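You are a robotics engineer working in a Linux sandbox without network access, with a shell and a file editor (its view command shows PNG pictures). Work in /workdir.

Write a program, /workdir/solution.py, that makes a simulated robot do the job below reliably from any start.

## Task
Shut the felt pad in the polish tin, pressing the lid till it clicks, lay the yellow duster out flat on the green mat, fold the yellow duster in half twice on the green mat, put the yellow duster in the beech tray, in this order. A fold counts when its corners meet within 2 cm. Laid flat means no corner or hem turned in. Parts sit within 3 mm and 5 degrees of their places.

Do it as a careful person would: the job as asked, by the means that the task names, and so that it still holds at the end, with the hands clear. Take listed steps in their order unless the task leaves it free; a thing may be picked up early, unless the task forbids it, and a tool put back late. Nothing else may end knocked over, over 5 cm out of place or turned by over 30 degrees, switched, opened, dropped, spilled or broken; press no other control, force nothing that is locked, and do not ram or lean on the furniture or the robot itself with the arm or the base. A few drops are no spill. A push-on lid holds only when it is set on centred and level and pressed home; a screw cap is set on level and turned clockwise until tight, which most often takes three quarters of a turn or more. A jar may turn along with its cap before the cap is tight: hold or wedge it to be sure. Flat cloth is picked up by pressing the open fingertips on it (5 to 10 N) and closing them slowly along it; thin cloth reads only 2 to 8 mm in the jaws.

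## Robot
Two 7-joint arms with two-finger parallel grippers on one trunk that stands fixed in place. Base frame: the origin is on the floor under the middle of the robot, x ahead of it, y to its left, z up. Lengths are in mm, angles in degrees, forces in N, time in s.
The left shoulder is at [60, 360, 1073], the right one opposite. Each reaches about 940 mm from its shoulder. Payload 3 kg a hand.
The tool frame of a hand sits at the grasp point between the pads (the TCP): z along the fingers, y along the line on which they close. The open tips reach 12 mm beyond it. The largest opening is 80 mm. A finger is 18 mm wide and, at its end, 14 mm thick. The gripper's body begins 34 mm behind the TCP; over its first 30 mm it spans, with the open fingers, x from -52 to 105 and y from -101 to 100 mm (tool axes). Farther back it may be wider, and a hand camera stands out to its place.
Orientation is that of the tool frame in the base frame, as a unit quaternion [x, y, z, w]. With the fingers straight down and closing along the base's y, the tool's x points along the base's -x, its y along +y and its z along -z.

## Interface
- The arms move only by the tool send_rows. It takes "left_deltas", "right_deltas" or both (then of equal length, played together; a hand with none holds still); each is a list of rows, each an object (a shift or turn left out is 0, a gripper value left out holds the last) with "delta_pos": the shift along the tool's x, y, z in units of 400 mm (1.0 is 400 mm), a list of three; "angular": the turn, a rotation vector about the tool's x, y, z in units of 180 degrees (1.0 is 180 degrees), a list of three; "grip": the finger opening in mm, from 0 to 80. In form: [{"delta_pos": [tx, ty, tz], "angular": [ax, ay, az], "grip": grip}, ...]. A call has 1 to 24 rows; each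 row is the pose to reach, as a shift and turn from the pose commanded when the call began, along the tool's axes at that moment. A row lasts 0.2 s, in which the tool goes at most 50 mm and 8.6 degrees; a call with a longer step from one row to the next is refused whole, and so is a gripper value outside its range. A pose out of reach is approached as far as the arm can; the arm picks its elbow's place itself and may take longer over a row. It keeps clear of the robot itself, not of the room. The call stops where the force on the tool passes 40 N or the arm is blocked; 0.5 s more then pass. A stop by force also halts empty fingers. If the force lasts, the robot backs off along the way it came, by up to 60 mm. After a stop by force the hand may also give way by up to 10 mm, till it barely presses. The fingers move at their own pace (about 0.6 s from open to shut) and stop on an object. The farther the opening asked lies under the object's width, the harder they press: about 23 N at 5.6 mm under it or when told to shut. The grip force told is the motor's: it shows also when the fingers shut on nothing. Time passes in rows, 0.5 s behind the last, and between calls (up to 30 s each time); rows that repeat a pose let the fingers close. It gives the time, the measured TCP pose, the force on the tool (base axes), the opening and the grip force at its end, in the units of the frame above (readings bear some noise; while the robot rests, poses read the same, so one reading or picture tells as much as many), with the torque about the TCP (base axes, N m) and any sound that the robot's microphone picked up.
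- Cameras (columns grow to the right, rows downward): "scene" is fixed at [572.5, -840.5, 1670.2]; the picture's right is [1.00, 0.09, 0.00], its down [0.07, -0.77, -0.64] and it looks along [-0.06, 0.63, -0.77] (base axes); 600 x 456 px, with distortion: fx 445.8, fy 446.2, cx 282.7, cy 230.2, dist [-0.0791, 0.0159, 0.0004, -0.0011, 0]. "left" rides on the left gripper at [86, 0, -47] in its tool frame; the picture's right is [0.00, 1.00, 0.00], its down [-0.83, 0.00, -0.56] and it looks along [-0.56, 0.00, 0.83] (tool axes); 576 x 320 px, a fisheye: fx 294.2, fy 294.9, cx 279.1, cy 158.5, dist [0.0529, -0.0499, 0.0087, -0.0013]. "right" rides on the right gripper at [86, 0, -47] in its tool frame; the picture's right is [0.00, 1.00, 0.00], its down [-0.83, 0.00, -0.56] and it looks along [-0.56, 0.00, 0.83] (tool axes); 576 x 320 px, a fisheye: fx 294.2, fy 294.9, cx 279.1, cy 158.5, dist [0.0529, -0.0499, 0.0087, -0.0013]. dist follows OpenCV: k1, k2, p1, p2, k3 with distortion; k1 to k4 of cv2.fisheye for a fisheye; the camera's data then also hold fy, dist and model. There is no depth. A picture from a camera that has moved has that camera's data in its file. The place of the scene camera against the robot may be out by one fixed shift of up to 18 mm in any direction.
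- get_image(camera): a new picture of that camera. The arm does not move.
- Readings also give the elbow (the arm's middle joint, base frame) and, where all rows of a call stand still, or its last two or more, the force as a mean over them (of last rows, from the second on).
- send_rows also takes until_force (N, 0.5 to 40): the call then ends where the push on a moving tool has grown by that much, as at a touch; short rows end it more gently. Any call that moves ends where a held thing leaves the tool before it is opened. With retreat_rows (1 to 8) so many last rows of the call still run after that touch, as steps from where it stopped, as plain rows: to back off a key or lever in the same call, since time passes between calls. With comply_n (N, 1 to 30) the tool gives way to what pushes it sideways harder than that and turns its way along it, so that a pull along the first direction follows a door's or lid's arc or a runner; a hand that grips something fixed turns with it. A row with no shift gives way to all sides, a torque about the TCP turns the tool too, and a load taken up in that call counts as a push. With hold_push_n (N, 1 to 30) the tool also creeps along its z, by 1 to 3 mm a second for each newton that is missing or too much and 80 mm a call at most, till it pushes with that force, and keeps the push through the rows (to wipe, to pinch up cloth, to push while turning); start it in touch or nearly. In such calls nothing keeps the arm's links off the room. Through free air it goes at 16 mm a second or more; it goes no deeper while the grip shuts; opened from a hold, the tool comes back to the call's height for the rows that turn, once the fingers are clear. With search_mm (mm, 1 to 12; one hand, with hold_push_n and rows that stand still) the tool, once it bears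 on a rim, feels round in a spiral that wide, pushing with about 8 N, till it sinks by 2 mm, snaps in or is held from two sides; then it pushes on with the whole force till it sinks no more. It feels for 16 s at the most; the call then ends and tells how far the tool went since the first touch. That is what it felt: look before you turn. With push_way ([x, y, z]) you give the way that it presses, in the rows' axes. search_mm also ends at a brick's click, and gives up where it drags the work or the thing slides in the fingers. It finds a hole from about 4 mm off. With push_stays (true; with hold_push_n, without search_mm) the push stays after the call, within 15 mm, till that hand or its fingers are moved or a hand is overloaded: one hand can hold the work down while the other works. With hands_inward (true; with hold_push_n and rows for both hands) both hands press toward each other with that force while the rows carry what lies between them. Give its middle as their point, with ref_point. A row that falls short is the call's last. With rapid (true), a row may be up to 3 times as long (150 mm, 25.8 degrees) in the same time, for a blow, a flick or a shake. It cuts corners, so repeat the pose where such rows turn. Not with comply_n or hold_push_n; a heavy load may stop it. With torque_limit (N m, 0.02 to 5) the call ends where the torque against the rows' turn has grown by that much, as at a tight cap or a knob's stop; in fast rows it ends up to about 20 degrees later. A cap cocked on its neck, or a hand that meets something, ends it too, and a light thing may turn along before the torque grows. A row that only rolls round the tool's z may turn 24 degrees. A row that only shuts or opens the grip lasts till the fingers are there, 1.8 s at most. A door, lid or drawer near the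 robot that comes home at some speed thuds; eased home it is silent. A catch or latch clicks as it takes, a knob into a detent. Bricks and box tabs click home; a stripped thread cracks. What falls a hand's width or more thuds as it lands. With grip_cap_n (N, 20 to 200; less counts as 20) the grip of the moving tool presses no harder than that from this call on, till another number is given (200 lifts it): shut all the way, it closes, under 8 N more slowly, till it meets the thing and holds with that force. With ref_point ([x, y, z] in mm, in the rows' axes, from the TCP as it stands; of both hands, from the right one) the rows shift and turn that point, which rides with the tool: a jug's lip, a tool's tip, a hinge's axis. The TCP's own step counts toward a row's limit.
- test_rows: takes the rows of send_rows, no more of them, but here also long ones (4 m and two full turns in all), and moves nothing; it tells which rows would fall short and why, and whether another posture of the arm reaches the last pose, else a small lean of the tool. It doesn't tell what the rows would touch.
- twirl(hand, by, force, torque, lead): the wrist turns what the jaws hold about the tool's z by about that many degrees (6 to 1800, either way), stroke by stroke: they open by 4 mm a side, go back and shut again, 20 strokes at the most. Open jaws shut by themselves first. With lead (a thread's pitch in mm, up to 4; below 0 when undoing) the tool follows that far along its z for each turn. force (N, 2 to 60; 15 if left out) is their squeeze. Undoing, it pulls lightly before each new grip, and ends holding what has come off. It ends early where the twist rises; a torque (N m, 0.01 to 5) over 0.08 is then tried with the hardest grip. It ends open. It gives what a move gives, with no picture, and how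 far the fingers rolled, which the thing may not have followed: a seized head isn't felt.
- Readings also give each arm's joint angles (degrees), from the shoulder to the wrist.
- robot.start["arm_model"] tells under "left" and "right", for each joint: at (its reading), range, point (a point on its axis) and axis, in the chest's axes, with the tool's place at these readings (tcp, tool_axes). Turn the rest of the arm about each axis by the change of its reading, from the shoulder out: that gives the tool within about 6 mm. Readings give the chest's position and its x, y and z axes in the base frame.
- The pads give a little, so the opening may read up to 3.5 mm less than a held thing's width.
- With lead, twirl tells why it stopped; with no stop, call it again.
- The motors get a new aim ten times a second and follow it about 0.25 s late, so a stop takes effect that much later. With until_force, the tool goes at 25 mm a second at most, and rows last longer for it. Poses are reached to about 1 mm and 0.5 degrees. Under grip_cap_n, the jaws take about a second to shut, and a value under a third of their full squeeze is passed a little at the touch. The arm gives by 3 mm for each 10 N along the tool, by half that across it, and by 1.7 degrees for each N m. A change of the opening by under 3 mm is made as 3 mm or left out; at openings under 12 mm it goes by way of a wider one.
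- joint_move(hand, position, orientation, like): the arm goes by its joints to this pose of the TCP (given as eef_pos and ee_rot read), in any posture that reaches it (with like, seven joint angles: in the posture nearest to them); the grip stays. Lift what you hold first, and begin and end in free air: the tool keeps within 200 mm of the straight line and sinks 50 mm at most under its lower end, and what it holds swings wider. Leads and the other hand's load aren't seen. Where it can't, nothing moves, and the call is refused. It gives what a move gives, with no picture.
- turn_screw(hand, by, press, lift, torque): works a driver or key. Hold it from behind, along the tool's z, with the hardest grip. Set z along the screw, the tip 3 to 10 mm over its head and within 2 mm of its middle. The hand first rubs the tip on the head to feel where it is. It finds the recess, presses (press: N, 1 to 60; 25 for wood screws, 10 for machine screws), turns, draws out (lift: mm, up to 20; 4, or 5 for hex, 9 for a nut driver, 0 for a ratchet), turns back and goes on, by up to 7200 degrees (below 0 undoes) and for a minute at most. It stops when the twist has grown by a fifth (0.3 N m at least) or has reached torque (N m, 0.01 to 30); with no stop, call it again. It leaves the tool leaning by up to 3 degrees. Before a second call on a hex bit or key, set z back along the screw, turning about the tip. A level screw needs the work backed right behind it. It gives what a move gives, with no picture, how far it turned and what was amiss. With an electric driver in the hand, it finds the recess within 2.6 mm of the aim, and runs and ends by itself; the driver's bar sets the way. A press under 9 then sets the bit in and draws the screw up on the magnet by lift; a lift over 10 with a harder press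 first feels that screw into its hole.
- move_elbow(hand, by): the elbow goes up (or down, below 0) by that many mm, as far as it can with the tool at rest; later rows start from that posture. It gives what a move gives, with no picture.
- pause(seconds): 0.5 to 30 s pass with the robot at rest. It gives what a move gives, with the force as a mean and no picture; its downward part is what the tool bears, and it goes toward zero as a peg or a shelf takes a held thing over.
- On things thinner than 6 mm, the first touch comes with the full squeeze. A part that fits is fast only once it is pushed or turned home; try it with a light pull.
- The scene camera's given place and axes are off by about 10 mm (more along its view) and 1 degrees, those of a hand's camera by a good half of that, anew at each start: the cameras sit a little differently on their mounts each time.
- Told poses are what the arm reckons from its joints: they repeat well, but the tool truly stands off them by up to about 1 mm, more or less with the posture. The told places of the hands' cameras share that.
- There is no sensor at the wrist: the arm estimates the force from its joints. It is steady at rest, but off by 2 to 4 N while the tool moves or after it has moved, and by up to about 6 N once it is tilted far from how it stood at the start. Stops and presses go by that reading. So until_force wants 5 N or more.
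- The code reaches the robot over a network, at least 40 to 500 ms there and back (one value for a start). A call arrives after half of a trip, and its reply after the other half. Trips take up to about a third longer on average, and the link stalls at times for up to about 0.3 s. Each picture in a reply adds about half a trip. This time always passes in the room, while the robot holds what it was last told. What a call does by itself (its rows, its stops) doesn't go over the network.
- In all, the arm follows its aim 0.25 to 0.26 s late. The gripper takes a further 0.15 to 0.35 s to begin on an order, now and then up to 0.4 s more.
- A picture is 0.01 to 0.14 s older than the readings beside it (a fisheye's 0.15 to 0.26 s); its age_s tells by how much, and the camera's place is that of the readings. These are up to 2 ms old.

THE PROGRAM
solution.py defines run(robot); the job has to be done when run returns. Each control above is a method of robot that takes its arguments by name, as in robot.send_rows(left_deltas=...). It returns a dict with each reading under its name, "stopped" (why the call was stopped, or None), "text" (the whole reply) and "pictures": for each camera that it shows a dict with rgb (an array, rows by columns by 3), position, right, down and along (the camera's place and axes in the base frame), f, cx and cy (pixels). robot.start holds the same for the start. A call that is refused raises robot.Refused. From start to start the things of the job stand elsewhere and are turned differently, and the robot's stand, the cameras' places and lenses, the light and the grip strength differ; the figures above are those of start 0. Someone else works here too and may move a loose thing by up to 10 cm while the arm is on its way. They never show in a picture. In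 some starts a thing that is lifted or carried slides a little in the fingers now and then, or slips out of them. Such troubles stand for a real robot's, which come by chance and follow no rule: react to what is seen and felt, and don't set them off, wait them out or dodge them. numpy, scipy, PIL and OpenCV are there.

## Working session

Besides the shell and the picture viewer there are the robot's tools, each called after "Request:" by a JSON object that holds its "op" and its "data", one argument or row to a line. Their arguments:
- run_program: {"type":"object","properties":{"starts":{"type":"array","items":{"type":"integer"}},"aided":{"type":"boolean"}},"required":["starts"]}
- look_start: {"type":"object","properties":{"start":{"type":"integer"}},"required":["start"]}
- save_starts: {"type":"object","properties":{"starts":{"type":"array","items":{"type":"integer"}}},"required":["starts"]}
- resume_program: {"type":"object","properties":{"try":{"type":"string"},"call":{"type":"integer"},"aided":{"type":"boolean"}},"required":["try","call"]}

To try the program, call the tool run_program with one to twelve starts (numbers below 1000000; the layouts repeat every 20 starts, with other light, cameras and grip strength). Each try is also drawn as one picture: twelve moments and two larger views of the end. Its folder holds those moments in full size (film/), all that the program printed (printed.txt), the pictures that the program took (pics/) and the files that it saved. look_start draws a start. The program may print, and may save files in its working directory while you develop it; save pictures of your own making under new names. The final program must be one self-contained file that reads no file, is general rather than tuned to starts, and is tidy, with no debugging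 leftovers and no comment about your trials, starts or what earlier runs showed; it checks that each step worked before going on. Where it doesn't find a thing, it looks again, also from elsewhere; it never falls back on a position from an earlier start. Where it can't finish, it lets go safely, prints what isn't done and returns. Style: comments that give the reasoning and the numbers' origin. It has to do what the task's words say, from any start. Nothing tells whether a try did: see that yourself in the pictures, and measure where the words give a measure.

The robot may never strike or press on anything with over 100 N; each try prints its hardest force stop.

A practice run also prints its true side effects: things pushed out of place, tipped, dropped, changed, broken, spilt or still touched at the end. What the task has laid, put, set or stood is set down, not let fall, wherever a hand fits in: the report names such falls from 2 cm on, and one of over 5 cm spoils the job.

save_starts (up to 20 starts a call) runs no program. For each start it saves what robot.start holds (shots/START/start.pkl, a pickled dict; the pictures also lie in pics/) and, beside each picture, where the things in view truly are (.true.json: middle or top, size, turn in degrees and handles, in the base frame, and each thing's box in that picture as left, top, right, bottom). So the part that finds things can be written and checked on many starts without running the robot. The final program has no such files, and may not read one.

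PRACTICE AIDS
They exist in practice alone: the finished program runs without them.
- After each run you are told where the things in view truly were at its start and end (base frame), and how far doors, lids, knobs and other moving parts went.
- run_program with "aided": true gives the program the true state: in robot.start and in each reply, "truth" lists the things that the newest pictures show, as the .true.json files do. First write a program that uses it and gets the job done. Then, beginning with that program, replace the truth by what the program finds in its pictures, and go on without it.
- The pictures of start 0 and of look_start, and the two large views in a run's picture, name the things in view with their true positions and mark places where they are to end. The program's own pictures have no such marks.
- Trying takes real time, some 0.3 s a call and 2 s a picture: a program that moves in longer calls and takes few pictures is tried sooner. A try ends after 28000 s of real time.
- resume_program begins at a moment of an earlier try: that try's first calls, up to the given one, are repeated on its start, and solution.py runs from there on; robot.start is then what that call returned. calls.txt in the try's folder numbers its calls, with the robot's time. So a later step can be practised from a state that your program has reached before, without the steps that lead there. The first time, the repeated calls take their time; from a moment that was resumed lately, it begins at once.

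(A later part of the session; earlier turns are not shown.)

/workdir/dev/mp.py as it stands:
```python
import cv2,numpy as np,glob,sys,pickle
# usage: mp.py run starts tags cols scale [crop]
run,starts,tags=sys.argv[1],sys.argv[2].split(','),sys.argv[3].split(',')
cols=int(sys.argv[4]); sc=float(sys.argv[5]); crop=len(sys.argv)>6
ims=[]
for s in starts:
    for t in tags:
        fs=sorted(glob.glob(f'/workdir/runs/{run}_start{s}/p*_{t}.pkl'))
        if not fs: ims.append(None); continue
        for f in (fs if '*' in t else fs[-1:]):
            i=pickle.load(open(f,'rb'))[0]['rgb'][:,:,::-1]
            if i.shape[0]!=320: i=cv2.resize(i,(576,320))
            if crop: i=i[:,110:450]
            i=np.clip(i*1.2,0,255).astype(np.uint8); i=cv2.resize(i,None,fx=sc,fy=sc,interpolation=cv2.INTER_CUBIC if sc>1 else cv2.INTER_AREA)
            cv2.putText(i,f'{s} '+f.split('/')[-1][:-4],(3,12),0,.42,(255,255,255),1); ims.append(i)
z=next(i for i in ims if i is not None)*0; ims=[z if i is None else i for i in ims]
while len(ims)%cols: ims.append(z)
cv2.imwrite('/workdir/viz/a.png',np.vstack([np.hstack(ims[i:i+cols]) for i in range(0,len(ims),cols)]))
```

Request:
{"op": "run_program", "data": {
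  "starts": [0,20,40,60,11,31,51,71,7,27,10,30],
  "aided": true
}}

```text
start 0: the program ran to its end; ended at 262 s after 114 calls; force stops 0; side effects: none; picture: runs/013_start0/film.png
truly, at the start (base frame, mm): polish tin middle [829.0, -361.0, 760.0], turned -110.0 degrees; felt pad middle [713.0, -320.0, 749.0], turned -162.0 degrees; red tin lid middle [707.0, -504.0, 748.0], turned 170.0 degrees; yellow duster middle [519.0, 266.0, 761.0], its own corners [[399.0, 205.0, 761.0], [348.0, 266.0, 761.0], [641.0, 329.0, 749.0], [691.0, 262.0, 761.0]], 37% lying open; green mat top [538.0, -50.0, 740.0], turned -90.0 degrees; beech tray top [441.0, -396.0, 746.0], turned -89.0 degrees; polished walnut board middle [527.0, 191.0, 750.0], turned -87.0 degrees; raised ash panel middle [563.0, 435.0, 808.0], turned -90.0 degrees; raised ash panel middle [633.0, 435.0, 808.0], turned -90.0 degrees; beech tray middle [441.0, -396.0, 753.0], turned -89.0 degrees
truly, at the end (base frame, mm): polish tin middle [829.0, -361.0, 760.0], turned -110.0 degrees; felt pad middle [713.0, -320.0, 749.0], turned -162.0 degrees; red tin lid middle [707.0, -504.0, 748.0], turned 170.0 degrees; yellow duster middle [439.0, -393.0, 750.0], its own corners [[491.0, -301.0, 747.0], [517.0, -344.0, 747.0], [502.0, -313.0, 747.0], [471.0, -285.0, 754.0]], 32% lying open; green mat top [538.0, -50.0, 740.0], turned -90.0 degrees; beech tray top [441.0, -396.0, 746.0], turned -89.0 degrees; raised ash panel middle [563.0, 435.0, 808.0], turned -90.0 degrees; raised ash panel middle [633.0, 435.0, 808.0], turned -90.0 degrees; beech tray middle [441.0, -396.0, 753.0], turned -89.0 degrees; polished walnut board middle [527.0, 191.0, 750.0], turned -87.0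 degrees; oak end rail middle [418.0, 410.0, 750.0], turned -91.0 degrees; oak double grooved rail middle [418.0, 480.0, 750.0], turned -88.0 degrees; oak end rail middle [418.0, 550.0, 750.0], turned -85.0 degrees
variant 7 None 80 42 44 12 12 carry 44 55
  tt [[-34, 65], [265, 57], [301, 0]] [(2.8, 8.5), (2.5, 4.8)]
  > flat0 83.2 [[412, 77, 741], [678, 69, 741], [679, -237, 741], [396, -225, 741]] 0.91 764.0 d01,32,03,12 266 283 302 306
   fold1 c1-c0 (-8, 4) c2-c3 (14, -5)
   f2 [(4.6, 3), (3.0, 6)]
   hang z c1,c0,c3,c2 [778, 746, 741, 746]
   fold2 max 41 c1,c0,c3,c2 [(-15, 22), (13, -6), (-1, -17), (4, 2)] 0.29 764.0
   turned max 64 c1,c0,c3,c2 [(-23, 24), (6, -4), (21, -24), (-4, 4)] 0.3 764.0
   carry [(2.3, 23)]
   final max 75 c1,c0,c3,c2 [(-34, 21), (10, -4), (26, -24), (-2, 7)] 0.32 769.0

start 20: the program ran to its end; ended at 226 s after 117 calls; force stops 0; side effects: none; picture: runs/013_start20/film.png
truly, at the start (base frame, mm): polish tin middle [829.0, -361.0, 760.0], turned -110.0 degrees; felt pad middle [713.0, -320.0, 749.0], turned -162.0 degrees; red tin lid middle [707.0, -504.0, 748.0], turned 170.0 degrees; yellow duster middle [519.0, 266.0, 761.0], its own corners [[399.0, 205.0, 761.0], [348.0, 266.0, 761.0], [641.0, 329.0, 749.0], [691.0, 262.0, 761.0]], 37% lying open; green mat top [538.0, -50.0, 740.0], turned -90.0 degrees; beech tray top [441.0, -396.0, 746.0], turned -89.0 degrees; beech tray middle [441.0, -396.0, 753.0], turned -89.0 degrees; polished walnut board middle [527.0, 191.0, 750.0], turned -87.0 degrees; raised ash panel middle [563.0, 435.0, 808.0], turned -90.0 degrees; oak end rail middle [418.0, 410.0, 750.0], turned -91.0 degrees
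truly, at the end (base frame, mm): polish tin middle [829.0, -361.0, 760.0], turned -110.0 degrees; felt pad middle [713.0, -320.0, 749.0], turned -162.0 degrees; red tin lid middle [707.0, -504.0, 748.0], turned 170.0 degrees; yellow duster middle [443.0, -399.0, 756.0], its own corners [[489.0, -334.0, 747.0], [532.0, -361.0, 747.0], [464.0, -330.0, 757.0], [470.0, -330.0, 747.0]], 24% lying open; green mat top [538.0, -50.0, 740.0], turned -90.0 degrees; beech tray top [441.0, -396.0, 746.0], turned -89.0 degrees; raised ash panel middle [563.0, 435.0, 808.0], turned -90.0 degrees; raised ash panel middle [633.0, 435.0, 808.0], turned -90.0 degrees; beech tray middle [441.0, -396.0, 753.0], turned -89.0 degrees; polished walnut board middle [527.0, 191.0, 750.0], turned -87.0 degrees; oak end rail middle [418.0, 410.0, 750.0], turned -91.0 degrees; oak double grooved rail middle [418.0, 480.0, 750.0], turned -88.0 degrees; oak end rail middle [418.0, 550.0, 750.0], turned -85.0 degrees
variant 7 None 80 42 60 12 12 carry 60 55
  tt [[-34, 66], [265, 59], [301, 0]] [(2.6, 14.0), (2.3, 5.8)]
  > flat0 72.7 [[421, 79, 741], [688, 58, 742], [665, -244, 741], [396, -222, 741]] 0.88 766.0 d01,32,03,12 267 269 302 302
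   fold1 c1-c0 (-3, 4) c2-c3 (4, 0)
   f2 [(4.6, 9), (8.6, 33)]
   hang z c1,c0,c3,c2 [787, 760, 753, 760]
   fold2 max 18 c1,c0,c3,c2 [(-8, 7), (5, -2), (7, -3), (-5, -3)] 0.27 778.0
   turned max 17 c1,c0,c3,c2 [(-8, 6), (5, -1), (8, -2), (-4, -3)] 0.26 777.0
   carry [(6.6, 20)]
   final max 75 c1,c0,c3,c2 [(-23, 43), (5, 0), (9, -19), (9, -25)] 0.24 783.0

start 40: the program ran to its end; ended at 238 s after 115 calls; force stops 0; side effects: none; picture: runs/013_start40/film.png
truly, at the start (base frame, mm): polish tin middle [829.0, -361.0, 760.0], turned -110.0 degrees; felt pad middle [713.0, -320.0, 749.0], turned -162.0 degrees; red tin lid middle [707.0, -504.0, 748.0], turned 170.0 degrees; yellow duster middle [519.0, 266.0, 761.0], its own corners [[399.0, 205.0, 761.0], [348.0, 266.0, 761.0], [641.0, 329.0, 749.0], [691.0, 262.0, 761.0]], 37% lying open; green mat top [538.0, -50.0, 740.0], turned -90.0 degrees; beech tray top [441.0, -396.0, 746.0], turned -89.0 degrees; polished walnut board middle [527.0, 191.0, 750.0], turned -87.0 degrees; beech tray middle [441.0, -396.0, 753.0], turned -89.0 degrees; raised ash panel middle [563.0, 435.0, 808.0], turned -90.0 degrees; oak end rail middle [418.0, 410.0, 750.0], turned -91.0 degrees
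truly, at the end (base frame, mm): polish tin middle [829.0, -361.0, 760.0], turned -110.0 degrees; felt pad middle [713.0, -320.0, 749.0], turned -162.0 degrees; red tin lid middle [707.0, -504.0, 748.0], turned 170.0 degrees; yellow duster middle [444.0, -398.0, 753.0], its own corners [[530.0, -333.0, 748.0], [546.0, -364.0, 747.0], [466.0, -336.0, 747.0], [520.0, -337.0, 747.0]], 27% lying open; green mat top [538.0, -50.0, 740.0], turned -90.0 degrees; beech tray top [441.0, -396.0, 746.0], turned -89.0 degrees; raised ash panel middle [563.0, 435.0, 808.0], turned -90.0 degrees; raised ash panel middle [633.0, 435.0, 808.0], turned -90.0 degrees; beech tray middle [441.0, -396.0, 753.0], turned -89.0 degrees; polished walnut board middle [527.0, 191.0, 750.0], turned -87.0 degrees; oak end rail middle [418.0, 410.0, 750.0], turned -91.0 degrees; oak double grooved rail middle [418.0, 480.0, 750.0], turned -88.0 degrees; oak end rail middle [418.0, 550.0, 750.0], turned -85.0 degrees
variant 7 None 80 42 80 12 12 carry 80 55
  tt [[-35, 65], [264, 58], [301, 0]] [(2.9, 4.8), (2.4, 7.2)]
  > flat0 74.1 [[395, 45, 741], [672, 64, 741], [656, -244, 741], [409, -253, 741]] 0.89 766.0 d01,32,03,12 277 247 298 308
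   fold1 c1-c0 (0, 1) c2-c3 (4, -1)
   f2 [(4.6, 4), (6.0, 13)]
   hang z c1,c0,c3,c2 [793, 775, 774, 775]
   fold2 max 15 c1,c0,c3,c2 [(-5, 6), (7, 4), (3, -6), (-5, -4)] 0.27 777.0
   turned max 15 c1,c0,c3,c2 [(-5, 5), (6, 5), (3, -6), (-5, -4)] 0.27 772.0
   carry [(6.0, 11)]
   final max 84 c1,c0,c3,c2 [(-22, 30), (9, 15), (5, 5), (7, -49)] 0.27 782.0

start 60: the program ran to its end; ended at 223 s after 120 calls; force stops 0; side effects: none; picture: runs/013_start60/film.png
truly, at the start (base frame, mm): polish tin middle [829.0, -361.0, 760.0], turned -110.0 degrees; felt pad middle [713.0, -320.0, 749.0], turned -162.0 degrees; red tin lid middle [707.0, -504.0, 748.0], turned 170.0 degrees; yellow duster middle [519.0, 266.0, 761.0], its own corners [[399.0, 205.0, 761.0], [348.0, 266.0, 761.0], [641.0, 329.0, 749.0], [691.0, 262.0, 761.0]], 37% lying open; green mat top [538.0, -50.0, 740.0], turned -90.0 degrees; beech tray top [441.0, -396.0, 746.0], turned -89.0 degrees; polished walnut board middle [527.0, 191.0, 750.0], turned -87.0 degrees; beech tray middle [441.0, -396.0, 753.0], turned -89.0 degrees; raised ash panel middle [563.0, 435.0, 808.0], turned -90.0 degrees; raised ash panel middle [633.0, 435.0, 808.0], turned -90.0 degrees; oak end rail middle [418.0, 410.0, 750.0], turned -91.0 degrees; oak double grooved rail middle [418.0, 480.0, 750.0], turned -88.0 degrees
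truly, at the end (base frame, mm): polish tin middle [829.0, -361.0, 760.0], turned -110.0 degrees; felt pad middle [713.0, -320.0, 749.0], turned -162.0 degrees; red tin lid middle [707.0, -504.0, 748.0], turned 170.0 degrees; yellow duster middle [441.0, -393.0, 753.0], its own corners [[451.0, -285.0, 761.0], [522.0, -340.0, 752.0], [515.0, -324.0, 747.0], [481.0, -294.0, 747.0]], 29% lying open; green mat top [538.0, -50.0, 740.0], turned -90.0 degrees; beech tray top [441.0, -396.0, 746.0], turned -89.0 degrees; raised ash panel middle [563.0, 435.0, 808.0], turned -90.0 degrees; raised ash panel middle [633.0, 435.0, 808.0], turned -90.0 degrees; beech tray middle [441.0, -396.0, 753.0], turned -89.0 degrees; polished walnut board middle [527.0, 191.0, 750.0], turned -87.0 degrees; oak end rail middle [418.0, 410.0, 750.0], turned -91.0 degrees; oak double grooved rail middle [418.0, 480.0, 750.0], turned -88.0 degrees; oak end rail middle [418.0, 550.0, 750.0], turned -85.0 degrees
variant 7 None 60 30 60 6 12 carry 44 85
  tt [[-34, 66], [265, 58], [301, 0]] [(3.2, 5.6), (2.7, 6.9)]
  > flat0 70.3 [[413, 76, 741], [691, 62, 741], [676, -237, 741], [395, -223, 741]] 0.91 762.0 d01,32,03,12 278 281 299 299
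   fold1 c1-c0 (-10, 6) c2-c3 (12, -11)
   f2 [(4.9, 6), (10.8, 28)]
   hang z c1,c0,c3,c2 [775, 741, 741, 762]
   fold2 max 91 c1,c0,c3,c2 [(-20, 35), (24, -45), (10, -13), (-15, 24)] 0.3 776.0
   turned max 90 c1,c0,c3,c2 [(-20, 34), (25, -45), (10, -13), (-15, 23)] 0.3 776.0
   carry [(2.2, 30)]
   final max 90 c1,c0,c3,c2 [(-30, 29), (26, -41), (17, -11), (-14, 23)] 0.29 779.0

start 11: the program ran to its end; ended at 279 s after 122 calls; force stops 0; side effects: none; picture: runs/013_start11/film.png
truly, at the start (base frame, mm): polish tin middle [725.0, -276.0, 760.0], turned 112.0 degrees; felt pad middle [642.0, -276.0, 749.0], turned 106.0 degrees; red tin lid middle [712.0, -372.0, 748.0], turned -146.0 degrees; yellow duster middle [521.0, 235.0, 763.0], its own corners [[398.0, 184.0, 753.0], [355.0, 250.0, 741.0], [648.0, 290.0, 773.0], [692.0, 215.0, 761.0]], 37% lying open; green mat top [538.0, -50.0, 740.0], turned -90.0 degrees; beech tray top [448.0, -391.0, 746.0], turned -90.0 degrees; polished walnut board middle [597.0, 223.0, 750.0], turned -93.0 degrees; raised ash panel middle [563.0, 435.0, 808.0], turned -90.0 degrees; raised ash panel middle [633.0, 435.0, 808.0], turned -90.0 degrees; beech tray middle [448.0, -391.0, 753.0], turned -90.0 degrees; oak end rail middle [418.0, 410.0, 750.0], turned -91.0 degrees; oak double grooved rail middle [418.0, 480.0, 750.0], turned -88.0 degrees
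truly, at the end (base frame, mm): polish tin middle [725.0, -276.0, 760.0], turned 112.0 degrees; felt pad middle [642.0, -276.0, 749.0], turned 106.0 degrees; red tin lid middle [712.0, -372.0, 748.0], turned -146.0 degrees; yellow duster middle [445.0, -397.0, 753.0], its own corners [[534.0, -330.0, 747.0], [534.0, -345.0, 748.0], [459.0, -326.0, 747.0], [508.0, -321.0, 747.0]], 27% lying open; green mat top [538.0, -50.0, 740.0], turned -90.0 degrees; beech tray top [448.0, -391.0, 746.0], turned -90.0 degrees; raised ash panel middle [563.0, 435.0, 808.0], turned -90.0 degrees; raised ash panel middle [633.0, 435.0, 808.0], turned -90.0 degrees; beech tray middle [448.0, -391.0, 753.0], turned -90.0 degrees; oak end rail middle [418.0, 410.0, 750.0], turned -91.0 degrees; polished walnut board middle [597.0, 223.0, 750.0], turned -93.0 degrees; oak double grooved rail middle [418.0, 480.0, 750.0], turned -88.0 degrees; oak end rail middle [418.0, 550.0, 750.0], turned -85.0 degrees
variant 7 25 80 42 60 12 12 carry 60 85
  tt [[-33, 68], [266, 61], [303, 0]] [(2.7, 12.5), (1.5, 35.6)]
  > flat0 83.6 [[415, 109, 741], [681, 91, 741], [689, -210, 741], [390, -191, 741]] 0.92 762.0 d01,32,03,12 266 299 301 301
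   fold1 c1-c0 (-5, 3) c2-c3 (5, 2)
   f2 [(3.0, 35), (4.2, 35)]
   hang z c1,c0,c3,c2 [827, 796, 776, 779]
   fold2 max 33 c1,c0,c3,c2 [(-16, 5), (-2, 8), (13, -12), (5, -2)] 0.27 767.0
   turned max 29 c1,c0,c3,c2 [(-13, 4), (-3, 8), (12, -11), (4, -2)] 0.27 763.0
   carry [(4.9, 4)]
   final max 77 c1,c0,c3,c2 [(-15, 25), (0, 25), (10, -1), (5, -50)] 0.27 771.0

start 31: the program ran to its end; ended at 231 s after 123 calls; force stops 0; side effects: none; picture: runs/013_start31/film.png
truly, at the start (base frame, mm): polish tin middle [725.0, -276.0, 760.0], turned 112.0 degrees; felt pad middle [642.0, -276.0, 749.0], turned 106.0 degrees; red tin lid middle [712.0, -372.0, 748.0], turned -146.0 degrees; yellow duster middle [521.0, 235.0, 763.0], its own corners [[398.0, 184.0, 753.0], [355.0, 250.0, 741.0], [648.0, 290.0, 773.0], [692.0, 215.0, 761.0]], 37% lying open; green mat top [538.0, -50.0, 740.0], turned -90.0 degrees; beech tray top [448.0, -391.0, 746.0], turned -90.0 degrees; beech tray middle [448.0, -391.0, 753.0], turned -90.0 degrees; polished walnut board middle [597.0, 223.0, 750.0], turned -93.0 degrees; raised ash panel middle [563.0, 435.0, 808.0], turned -90.0 degrees; raised ash panel middle [633.0, 435.0, 808.0], turned -90.0 degrees; oak end rail middle [418.0, 410.0, 750.0], turned -91.0 degrees
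truly, at the end (base frame, mm): polish tin middle [725.0, -276.0, 760.0], turned 112.0 degrees; felt pad middle [642.0, -276.0, 749.0], turned 106.0 degrees; red tin lid middle [712.0, -372.0, 748.0], turned -146.0 degrees; yellow duster middle [450.0, -398.0, 751.0], its own corners [[533.0, -333.0, 748.0], [535.0, -344.0, 752.0], [502.0, -341.0, 747.0], [530.0, -334.0, 747.0]], 26% lying open; green mat top [538.0, -50.0, 740.0], turned -90.0 degrees; beech tray top [448.0, -391.0, 746.0], turned -90.0 degrees; raised ash panel middle [563.0, 435.0, 808.0], turned -90.0 degrees; raised ash panel middle [633.0, 435.0, 808.0], turned -90.0 degrees; beech tray middle [448.0, -391.0, 753.0], turned -90.0 degrees; oak end rail middle [418.0, 410.0, 750.0], turned -91.0 degrees; polished walnut board middle [597.0, 223.0, 750.0], turned -93.0 degrees; oak double grooved rail middle [418.0, 480.0, 750.0], turned -88.0 degrees; oak end rail middle [418.0, 550.0, 750.0], turned -85.0 degrees
variant 7 25 80 42 44 12 12 carry 80 85
  tt [[-33, 68], [266, 62], [302, 0]] [(2.5, 17.2), (2.4, 12.4)]
  > flat0 67.0 [[432, 93, 741], [724, 84, 741], [692, -217, 741], [425, -208, 741]] 0.93 763.0 d01,32,03,12 292 267 301 302
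   fold1 c1-c0 (-1, 1) c2-c3 (3, 1)
   f2 [(3.9, 5), (6.2, 14)]
   hang z c1,c0,c3,c2 [796, 777, 773, 775]
   fold2 max 23 c1,c0,c3,c2 [(-4, -2), (9, -4), (5, -4), (-10, 10)] 0.28 772.0
   turned max 22 c1,c0,c3,c2 [(-3, -2), (8, -3), (5, -4), (-10, 10)] 0.27 773.0
   carry [(6.3, 14)]
   final max 33 c1,c0,c3,c2 [(-6, 10), (5, 8), (4, 5), (-3, -23)] 0.26 767.0

start 51: the program ran to its end; ended at 266 s after 128 calls; force stops 0; side effects: none; picture: runs/013_start51/film.png
truly, at the start (base frame, mm): polish tin middle [725.0, -277.0, 760.0], turned 112.0 degrees; felt pad middle [642.0, -276.0, 749.0], turned 106.0 degrees; red tin lid middle [711.0, -372.0, 748.0], turned -146.0 degrees; yellow duster middle [521.0, 235.0, 763.0], its own corners [[398.0, 184.0, 753.0], [355.0, 249.0, 741.0], [648.0, 290.0, 773.0], [692.0, 214.0, 761.0]], 37% lying open; green mat top [538.0, -50.0, 740.0], turned -90.0 degrees; beech tray top [448.0, -391.0, 746.0], turned -90.0 degrees; beech tray middle [448.0, -391.0, 753.0], turned -90.0 degrees; polished walnut board middle [598.0, 223.0, 750.0], turned -93.0 degrees; raised ash panel middle [633.0, 435.0, 808.0], turned -90.0 degrees; raised ash panel middle [563.0, 435.0, 808.0], turned -90.0 degrees; oak end rail middle [418.0, 410.0, 750.0], turned -91.0 degrees
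truly, at the end (base frame, mm): polish tin middle [725.0, -277.0, 760.0], turned 112.0 degrees; felt pad middle [642.0, -276.0, 749.0], turned 106.0 degrees; red tin lid middle [711.0, -372.0, 748.0], turned -146.0 degrees; yellow duster middle [446.0, -392.0, 751.0], its own corners [[525.0, -317.0, 747.0], [530.0, -333.0, 749.0], [529.0, -337.0, 747.0], [495.0, -300.0, 747.0]], 29% lying open; green mat top [538.0, -50.0, 740.0], turned -90.0 degrees; beech tray top [448.0, -391.0, 746.0], turned -90.0 degrees; raised ash panel middle [563.0, 435.0, 808.0], turned -90.0 degrees; raised ash panel middle [633.0, 435.0, 808.0], turned -90.0 degrees; beech tray middle [448.0, -391.0, 753.0], turned -90.0 degrees; oak end rail middle [418.0, 410.0, 750.0], turned -91.0 degrees; polished walnut board middle [598.0, 223.0, 750.0], turned -93.0 degrees; oak double grooved rail middle [418.0, 480.0, 750.0], turned -88.0 degrees; oak end rail middle [418.0, 550.0, 750.0], turned -85.0 degrees
variant 1 25 80 42 60 20 12 carry 44 55
  tt [[-32, 68], [266, 62], [303, 0]] [(2.7, 10.3), (2.3, 11.8)]
  > flat0 77.0 [[414, 90, 741], [680, 96, 741], [687, -204, 744], [427, -211, 741]] 0.87 764.0 d01,32,03,12 266 260 301 300
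   fold1 c1-c0 (-6, 6) c2-c3 (4, 3)
   f2 [(3.1, 28), (4.0, 37)]
   hang z c1,c0,c3,c2 [800, 776, 764, 778]
   fold2 max 43 c1,c0,c3,c2 [(-12, 8), (4, 4), (19, -22), (-10, 11)] 0.29 769.0
   turned max 43 c1,c0,c3,c2 [(-12, 7), (3, 4), (18, -22), (-10, 11)] 0.29 768.0
   carry [(2.3, 37)]
   final max 50 c1,c0,c3,c2 [(-11, 10), (5, 5), (22, -25), (-15, 9)] 0.29 775.0

start 71: the program ran to its end; ended at 243 s after 125 calls; force stops 0; side effects: none; picture: runs/013_start71/film.png
truly, at the start (base frame, mm): polish tin middle [725.0, -276.0, 760.0], turned 112.0 degrees; felt pad middle [642.0, -276.0, 749.0], turned 106.0 degrees; red tin lid middle [712.0, -372.0, 748.0], turned -146.0 degrees; yellow duster middle [521.0, 235.0, 763.0], its own corners [[398.0, 184.0, 753.0], [355.0, 250.0, 741.0], [648.0, 290.0, 773.0], [692.0, 215.0, 761.0]], 37% lying open; green mat top [538.0, -50.0, 740.0], turned -90.0 degrees; beech tray top [448.0, -391.0, 746.0], turned -90.0 degrees; polished walnut board middle [597.0, 223.0, 750.0], turned -93.0 degrees; beech tray middle [448.0, -391.0, 753.0], turned -90.0 degrees; raised ash panel middle [633.0, 435.0, 808.0], turned -90.0 degrees; raised ash panel middle [563.0, 435.0, 808.0], turned -90.0 degrees
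truly, at the end (base frame, mm): polish tin middle [725.0, -276.0, 760.0], turned 112.0 degrees; felt pad middle [642.0, -276.0, 749.0], turned 106.0 degrees; red tin lid middle [712.0, -372.0, 748.0], turned -146.0 degrees; yellow duster middle [454.0, -389.0, 753.0], its own corners [[547.0, -368.0, 747.0], [545.0, -371.0, 750.0], [500.0, -334.0, 747.0], [542.0, -334.0, 747.0]], 26% lying open; green mat top [538.0, -50.0, 740.0], turned -90.0 degrees; beech tray top [448.0, -391.0, 746.0], turned -90.0 degrees; raised ash panel middle [563.0, 435.0, 808.0], turned -90.0 degrees; raised ash panel middle [633.0, 435.0, 808.0], turned -90.0 degrees; beech tray middle [448.0, -391.0, 753.0], turned -90.0 degrees; oak end rail middle [418.0, 410.0, 750.0], turned -91.0 degrees; polished walnut board middle [597.0, 223.0, 750.0], turned -93.0 degrees; oak double grooved rail middle [418.0, 480.0, 750.0], turned -88.0 degrees; oak end rail middle [418.0, 550.0, 750.0], turned -85.0 degrees
variant 1 45 80 42 60 20 12 carry 60 55
  tt [[-33, 69], [265, 62], [302, 0]] [(2.5, 18.0), (2.5, 9.0)]
  > flat0 75.2 [[399, 74, 741], [683, 86, 741], [654, -220, 741], [408, -224, 741]] 0.88 767.0 d01,32,03,12 284 246 298 307
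   fold1 c1-c0 (-2, 3) c2-c3 (4, 3)
   f2 [(3.6, 7), (4.2, 10)]
   hang z c1,c0,c3,c2 [819, 814, 789, 805]
   fold2 max 46 c1,c0,c3,c2 [(1, -6), (-5, -4), (19, -10), (-16, 20)] 0.25 786.0
   turned max 50 c1,c0,c3,c2 [(5, -8), (-2, -4), (22, -5), (-24, 16)] 0.27 773.0
   carry [(4.5, 40)]
   final max 58 c1,c0,c3,c2 [(-19, 11), (-16, 13), (18, 9), (18, -34)] 0.26 783.0

start 7: the program ran to its end; ended at 254 s after 133 calls; force stops 0; side effects: none; picture: runs/013_start7/film.png
truly, at the start (base frame, mm): polish tin middle [642.0, -272.0, 760.0], turned -67.0 degrees; felt pad middle [783.0, -170.0, 749.0], turned 77.0 degrees; red tin lid middle [829.0, -428.0, 748.0], turned -153.0 degrees; yellow duster middle [524.0, 241.0, 765.0], its own corners [[401.0, 184.0, 761.0], [354.0, 247.0, 759.0], [649.0, 301.0, 774.0], [696.0, 228.0, 761.0]], 37% lying open; green mat top [538.0, -50.0, 740.0], turned -90.0 degrees; beech tray top [449.0, -333.0, 746.0], turned -82.0 degrees; polished walnut board middle [555.0, 231.0, 750.0], turned -93.0 degrees; raised ash panel middle [563.0, 435.0, 808.0], turned -90.0 degrees; raised ash panel middle [633.0, 435.0, 808.0], turned -90.0 degrees; oak end rail middle [418.0, 410.0, 750.0], turned -91.0 degrees
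truly, at the end (base frame, mm): polish tin middle [642.0, -272.0, 760.0], turned -67.0 degrees; felt pad middle [783.0, -170.0, 749.0], turned 77.0 degrees; red tin lid middle [829.0, -428.0, 748.0], turned -153.0 degrees; yellow duster middle [465.0, -329.0, 757.0], its own corners [[553.0, -287.0, 750.0], [551.0, -302.0, 751.0], [553.0, -281.0, 747.0], [547.0, -276.0, 748.0]], 25% lying open; green mat top [538.0, -50.0, 740.0], turned -90.0 degrees; beech tray top [449.0, -337.0, 746.0], turned -90.0 degrees; raised ash panel middle [563.0, 435.0, 808.0], turned -90.0 degrees; raised ash panel middle [633.0, 435.0, 808.0], turned -90.0 degrees; beech tray middle [449.0, -337.0, 753.0], turned -90.0 degrees; oak end rail middle [418.0, 410.0, 750.0], turned -91.0 degrees; polished walnut board middle [555.0, 231.0, 750.0], turned -93.0 degrees; oak double grooved rail middle [418.0, 480.0, 750.0], turned -88.0 degrees; oak end rail middle [418.0, 550.0, 750.0], turned -85.0 degrees
variant 1 25 80 50 80 20 15 carry 80 55
  tt [[-35, 64], [264, 63], [302, 0]] [(2.9, 13.3), (2.3, 11.2)]
  > flat0 83.3 [[422, 109, 741], [677, 95, 741], [651, -207, 742], [405, -188, 741]] 0.85 768.0 d01,32,03,12 255 246 297 303
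   fold1 c1-c0 (-1, 4) c2-c3 (4, 2)
   f2 [(3.9, 6), (3.9, 35)]
   hang z c1,c0,c3,c2 [815, 811, 797, 800]
   fold2 max 12 c1,c0,c3,c2 [(-2, -3), (-4, 0), (7, -4), (-1, 6)] 0.27 766.0
   turned max 12 c1,c0,c3,c2 [(-1, -4), (-4, 0), (8, -2), (-2, 6)] 0.27 767.0
   carry [(3.6, 36)]
   final max 26 c1,c0,c3,c2 [(-16, 0), (-1, 2), (10, -4), (6, 2)] 0.25 782.0

start 27: the program ran to its end; ended at 236 s after 130 calls; force stops 1, the hardest at 40 N; side effects: none; picture: runs/013_start27/film.png
truly, at the start (base frame, mm): polish tin middle [642.0, -272.0, 760.0], turned -67.0 degrees; felt pad middle [783.0, -171.0, 749.0], turned 77.0 degrees; red tin lid middle [829.0, -429.0, 748.0], turned -153.0 degrees; yellow duster middle [524.0, 240.0, 765.0], its own corners [[401.0, 184.0, 761.0], [354.0, 247.0, 759.0], [649.0, 301.0, 774.0], [696.0, 228.0, 761.0]], 37% lying open; green mat top [538.0, -50.0, 740.0], turned -90.0 degrees; beech tray top [449.0, -334.0, 746.0], turned -82.0 degrees; polished walnut board middle [555.0, 231.0, 750.0], turned -93.0 degrees; beech tray middle [449.0, -334.0, 753.0], turned -82.0 degrees; raised ash panel middle [563.0, 435.0, 808.0], turned -90.0 degrees; raised ash panel middle [633.0, 435.0, 808.0], turned -90.0 degrees; oak end rail middle [418.0, 410.0, 750.0], turned -91.0 degrees
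truly, at the end (base frame, mm): polish tin middle [642.0, -272.0, 760.0], turned -67.0 degrees; felt pad middle [783.0, -171.0, 749.0], turned 77.0 degrees; red tin lid middle [829.0, -429.0, 748.0], turned -153.0 degrees; yellow duster middle [460.0, -336.0, 758.0], its own corners [[523.0, -257.0, 747.0], [552.0, -298.0, 747.0], [455.0, -275.0, 747.0], [504.0, -287.0, 747.0]], 23% lying open; green mat top [538.0, -50.0, 740.0], turned -90.0 degrees; beech tray top [450.0, -336.0, 746.0], turned -90.0 degrees; raised ash panel middle [563.0, 435.0, 808.0], turned -90.0 degrees; raised ash panel middle [633.0, 435.0, 808.0], turned -90.0 degrees; beech tray middle [450.0, -336.0, 753.0], turned -90.0 degrees; polished walnut board middle [555.0, 231.0, 750.0], turned -93.0 degrees; oak end rail middle [418.0, 410.0, 750.0], turned -91.0 degrees; oak double grooved rail middle [418.0, 480.0, 750.0], turned -88.0 degrees; oak end rail middle [418.0, 550.0, 750.0], turned -85.0 degrees
variant 1 45 60 30 80 20 12 carry 44 85
  tt [[-34, 65], [265, 62], [302, 0]] [(2.4, 12.2), (2.4, 10.0)]
  > flat0 81.7 [[399, 78, 741], [683, 96, 741], [688, -209, 743], [421, -217, 741]] 0.91 759.0 d01,32,03,12 284 267 295 305
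   fold1 c1-c0 (-11, 4) c2-c3 (20, -5)
   f2 [(3.0, 41), (5.0, 8)]
   hang z c1,c0,c3,c2 [811, 776, 799, 796]
   fold2 max 35 c1,c0,c3,c2 [(-6, 10), (22, 4), (-4, -20), (-12, 6)] 0.26 777.0
   turned max 34 c1,c0,c3,c2 [(-6, 9), (21, 6), (-3, -19), (-13, 4)] 0.27 777.0
   carry [(3.4, 41)]
   final max 99 c1,c0,c3,c2 [(-19, 44), (22, 15), (-8, -5), (4, -54)] 0.23 786.0

start 10: the program ran to its end; ended at 256 s after 123 calls; force stops 1, the hardest at 40 N; side effects: none; picture: runs/013_start10/film.png
truly, at the start (base frame, mm): polish tin middle [582.0, -373.0, 760.0], turned -51.0 degrees; felt pad middle [704.0, -296.0, 749.0], turned -123.0 degrees; red tin lid middle [755.0, -384.0, 748.0], turned 90.0 degrees; yellow duster middle [467.0, 292.0, 764.0], its own corners [[344.0, 233.0, 761.0], [297.0, 298.0, 759.0], [591.0, 354.0, 770.0], [639.0, 281.0, 761.0]], 37% lying open; green mat top [488.0, 0.0, 740.0], turned -90.0 degrees; beech tray top [407.0, -306.0, 746.0], turned -89.0 degrees; beech tray middle [407.0, -306.0, 753.0], turned -89.0 degrees; polished walnut board middle [490.0, 244.0, 750.0], turned -93.0 degrees; raised ash panel middle [583.0, 485.0, 808.0], turned -90.0 degrees; raised ash panel middle [513.0, 485.0, 808.0], turned -90.0 degrees
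truly, at the end (base frame, mm): polish tin middle [582.0, -373.0, 760.0], turned -51.0 degrees; felt pad middle [704.0, -296.0, 749.0], turned -123.0 degrees; red tin lid middle [755.0, -384.0, 748.0], turned 90.0 degrees; yellow duster middle [400.0, -326.0, 759.0], its own corners [[368.0, -211.0, 783.0], [454.0, -274.0, 758.0], [385.0, -268.0, 747.0], [439.0, -244.0, 749.0]], 23% lying open; green mat top [488.0, 0.0, 740.0], turned -90.0 degrees; beech tray top [407.0, -323.0, 746.0], turned -90.0 degrees; raised ash panel middle [513.0, 485.0, 808.0], turned -90.0 degrees; raised ash panel middle [583.0, 485.0, 808.0], turned -90.0 degrees; beech tray middle [407.0, -323.0, 753.0], turned -90.0 degrees; polished walnut board middle [490.0, 244.0, 750.0], turned -93.0 degrees; oak end rail middle [368.0, 460.0, 750.0], turned -91.0 degrees; oak double grooved rail middle [368.0, 530.0, 750.0], turned -88.0 degrees; oak end rail middle [368.0, 600.0, 750.0], turned -85.0 degrees
variant 1 None 80 42 80 21 12 carry 60 85
  tt [[-33, 65], [266, 62], [303, 0]] [(3.0, 25.8), (2.7, 5.5)]
  > flat0 93.6 [[365, 102, 741], [621, 108, 741], [645, -192, 744], [378, -202, 741]] 0.88 764.0 d01,32,03,12 256 267 304 300
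   fold1 c1-c0 (-73, 31) c2-c3 (-24, -23)
   f2 [(2.7, 25), (0.0, 19)]
   hang z c1,c0,c3,c2 [784, 741, 748, 784]
   fold2 max 104 c1,c0,c3,c2 [(8, 44), (44, -54), (-31, 13), (-20, -2)] 0.21 798.0
   turned max 109 c1,c0,c3,c2 [(-1, 48), (57, -44), (-31, 13), (-25, -18)] 0.24 786.0
   carry [(6.9, 8)]
   final max 109 c1,c0,c3,c2 [(-25, 42), (38, -44), (5, 28), (-19, -26)] 0.23 797.0

start 30: the program ran to its end; ended at 237 s after 124 calls; force stops 0; side effects: none; picture: runs/013_start30/film.png
truly, at the start (base frame, mm): polish tin middle [582.0, -373.0, 760.0], turned -51.0 degrees; felt pad middle [704.0, -296.0, 749.0], turned -123.0 degrees; red tin lid middle [756.0, -383.0, 748.0], turned 90.0 degrees; yellow duster middle [467.0, 292.0, 764.0], its own corners [[344.0, 233.0, 761.0], [296.0, 299.0, 759.0], [591.0, 354.0, 770.0], [639.0, 282.0, 761.0]], 37% lying open; green mat top [488.0, 0.0, 740.0], turned -90.0 degrees; beech tray top [407.0, -306.0, 746.0], turned -89.0 degrees; beech tray middle [407.0, -306.0, 753.0], turned -89.0 degrees; polished walnut board middle [490.0, 244.0, 750.0], turned -93.0 degrees
truly, at the end (base frame, mm): polish tin middle [582.0, -373.0, 760.0], turned -51.0 degrees; felt pad middle [704.0, -296.0, 749.0], turned -123.0 degrees; red tin lid middle [756.0, -383.0, 748.0], turned 90.0 degrees; yellow duster middle [406.0, -323.0, 757.0], its own corners [[462.0, -263.0, 747.0], [489.0, -278.0, 747.0], [416.0, -260.0, 747.0], [442.0, -260.0, 747.0]], 24% lying open; green mat top [488.0, 0.0, 740.0], turned -90.0 degrees; beech tray top [408.0, -323.0, 746.0], turned -90.0 degrees; raised ash panel middle [513.0, 485.0, 808.0], turned -90.0 degrees; raised ash panel middle [583.0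, 485.0, 808.0], turned -90.0 degrees; beech tray middle [408.0, -323.0, 753.0], turned -90.0 degrees; polished walnut board middle [490.0, 244.0, 750.0], turned -93.0 degrees; oak end rail middle [368.0, 460.0, 750.0], turned -91.0 degrees; oak double grooved rail middle [368.0, 530.0, 750.0], turned -88.0 degrees; oak end rail middle [368.0, 600.0, 750.0], turned -85.0 degrees
variant 1 None 80 50 80 21 15 carry 80 85
  tt [[-34, 67], [265, 62], [302, 0]] [(2.5, 11.4), (2.1, 30.7)]
  > flat0 81.2 [[353, 103, 741], [641, 109, 741], [601, -194, 741], [363, -195, 741]] 0.88 769.0 d01,32,03,12 288 238 298 305
   fold1 c1-c0 (1, 6) c2-c3 (2, 3)
   f2 [(4.6, 4), (7.1, 17)]
   hang z c1,c0,c3,c2 [779, 777, 778, 778]
   fold2 max 21 c1,c0,c3,c2 [(5, -4), (4, -6), (1, 0), (-9, 11)] 0.27 769.0
   turned max 23 c1,c0,c3,c2 [(7, -6), (4, -5), (0, 1), (-10, 10)] 0.27 771.0
   carry [(7.6, 13)]
   final max 75 c1,c0,c3,c2 [(-13, 37), (2, 10), (5, -10), (5, -36)] 0.24 778.0
```

```bash
cd /workdir; for s in 7 40 20; do ls runs/013_start$s/pics | grep png | tr '\n' ' '; ls runs/013_start$s/*.pkl | xargs -n1 basename | tr '\n' ' '; echo; done; tail -30 runs/013_start7/calls.txt | tr '\n' ';'; echo; for s in 0 60 27 10; do echo "== $s"; grep -E "^  > (flat |hang1|fold1|turned)|STOP" runs/013_start$s/log.txt | cut -c1-170; done;  for s in 31 7; do echo "== 012 $s"; grep -E "^  > (flat |hang1|fold1|turned)|STOP" runs/012_start$s/log.txt | cut -c1-170; done; python dev/mp.py 013 0,60,27,10 flat0,flat,fold1,turned 4 0.8 c
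```

```text
000_left.png 000_right.png 000_scene.png 004_right.png 024_left.png 036_left.png 058_left.png 084_left.png 103_left.png 112_left.png 124_right.png 131_right.png 140_left.png 151_right.png 158_right.png 165_right.png p01_wall.pkl p02_strip0.pkl p03_strip1.pkl p04_flat0.pkl p05_flat.pkl p06_fold1.pkl p07_turned.pkl p08_tentR.pkl p09_liftR.pkl p10_fold2.pkl p11_packet.pkl p12_carryR.pkl p13_final.pkl 
000_left.png 000_right.png 000_scene.png 015_left.png 026_left.png 047_left.png 074_left.png 093_left.png 102_left.png 113_right.png 121_left.png 131_right.png 138_right.png 145_right.png p01_strip0.pkl p02_strip1.pkl p03_flat0.pkl p04_flat.pkl p05_fold1.pkl p06_turned.pkl p07_liftR.pkl p08_fold2.pkl p09_packet.pkl p10_carryR.pkl p11_final.pkl 
000_left.png 000_right.png 000_scene.png 015_left.png 027_left.png 050_left.png 075_left.png 093_left.png 101_left.png 112_right.png 122_left.png 131_right.png 139_right.png 147_right.png p01_strip0.pkl p02_strip1.pkl p03_flat0.pkl p04_flat.pkl p05_fold1.pkl p06_turned.pkl p07_liftR.pkl p08_fold2.pkl p09_packet.pkl p10_carryR.pkl p11_final.pkl 
104 192.1 s get_image;105 195.5 s send_rows;106 196.7 s pause;107 200.8 s send_rows;108 203.1 s send_rows;109 205.9 s send_rows;110 207.1 s pause;111 208.7 s send_rows;112 208.9 s get_image;113 212.7 s send_rows;114 213.9 s pause;115 217.2 s send_rows;116 219.6 s send_rows;117 222.9 s send_rows;118 224.0 s send_rows;119 225.2 s pause;120 227.3 s send_rows;121 227.6 s get_image;122 230.2 s send_rows;123 232.7 s send_rows;124 238.6 s send_rows;125 239.7 s send_rows;126 241.2 s send_rows;127 241.4 s get_image;128 245.6 s send_rows;129 247.4 s send_rows;130 249.9 s send_rows;131 251.1 s send_rows;132 253.6 s send_rows;133 253.9 s get_image;
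== 0
  > flat 120.4 [[390, 71, 741], [688, 77, 742], [695, -234, 741], [389, -233, 741]] 1.0 749.0 d01,32,03,12 298 306 304 311
  > hang1 140.8 [[639, 78, 772], [647, 67, 775], [650, -242, 792], [642, -227, 780]] 0.09 926.0 d01,32,03,12 13 20 305 309
  > fold1 153.2 [[590, 78, 741], [593, 70, 742], [584, -239, 743], [582, -227, 741]] 0.51 761.0 d01,32,03,12 8 12 305 309
  > turned 169.3 [[699, -141, 741], [691, -145, 742], [381, -153, 743], [395, -157, 742]] 0.51 759.0 d01,32,03,12 9 14 304 310
== 60
  > flat 105.3 [[396, 76, 741], [699, 70, 741], [693, -237, 741], [389, -230, 741]] 0.98 748.0 d01,32,03,12 303 304 306 307
  > hang1 127.2 [[653, 80, 772], [659, 66, 773], [653, -242, 800], [651, -225, 771]] 0.1 931.0 d01,32,03,12 15 33 305 309
  > fold1 137.5 [[589, 76, 741], [595, 66, 748], [573, -243, 742], [585, -231, 742]] 0.51 770.0 d01,32,03,12 13 16 307 309
  > turned 150.2 [[699, -140, 741], [689, -146, 747], [381, -147, 742], [393, -158, 742]] 0.51 756.0 d01,32,03,12 13 16 306 308
== 27
  > flat 115.7 [[388, 79, 741], [691, 103, 741], [719, -205, 741], [426, -217, 741]] 0.98 750.0 d01,32,03,12 303 293 298 309
  > hang1 132.0 [[653, 118, 775], [661, 105, 775], [666, -205, 793], [651, -185, 786]] 0.12 928.0 d01,32,03,12 15 25 303 310
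  > fold1 141.2 [[594, 114, 741], [598, 104, 743], [586, -203, 741], [588, -180, 742]] 0.5 756.0 d01,32,03,12 10 23 294 307
  > turned 154.9 [[695, -105, 741], [684, -109, 743], [376, -118, 741], [396, -122, 743]] 0.51 757.0 d01,32,03,12 11 20 299 308
== 10
  > flat 126.5 [[427, 189, 761], [484, 129, 746], [592, 29, 741], [385, -98, 741]] 0.43 792.0 d01,32,03,12 84 242 290 147
  > hang1 151.1 [[567, 65, 944], [606, 33, 899], [616, -80, 814], [586, -99, 759]] 0.19 944.0 d01,32,03,12 67 65 247 141
  > fold1 161.2 [[371, 71, 744], [431, 32, 749], [520, -98, 758], [554, -103, 747]] 0.29 783.0 d01,32,03,12 71 36 252 157
  > turned 177.6 [[632, -49, 762], [567, -95, 753], [416, -101, 747], [398, -129, 748]] 0.3 783.0 d01,32,03,12 80 33 247 151
== 012 31
  > flat 96.5 [[385, 84, 741], [684, 91, 741], [693, -216, 742], [386, -218, 741]] 0.99 747.0 d01,32,03,12 299 307 302 307
  > hang1 114.4 [[645, 108, 773], [648, 104, 773], [646, -201, 775], [638, -199, 773]] 0.09 927.0 d01,32,03,12 5 8 307 305
  > fold1 123.3 [[594, 108, 741], [597, 106, 742], [591, -197, 741], [562, -182, 741]] 0.5 758.0 d01,32,03,12 3 32 291 303
  > turned 135.9 [[688, -115, 741], [686, -118, 742], [387, -140, 741], [396, -111, 741]] 0.51 757.0 d01,32,03,12 3 30 292 299
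== 012 7
  > flat 113.1 [[386, 88, 741], [690, 92, 741], [695, -217, 741], [397, -217, 741]] 1.0 748.0 d01,32,03,12 304 298 305 309
  > hang1 130.1 [[641, 121, 774], [653, 118, 777], [665, -189, 772], [635, -185, 775]] 0.1 926.0 d01,32,03,12 12 30 306 307
  > fold1 141.1 [[589, 114, 741], [594, 116, 743], [592, -193, 741], [568, -193, 741]] 0.52 769.0 d01,32,03,12 5 24 307 309
  > turned 154.6 [[692, -103, 741], [694, -108, 743], [387, -124, 741], [386, -101, 741]] 0.53 757.0 d01,32,03,12 5 23 306 307
```

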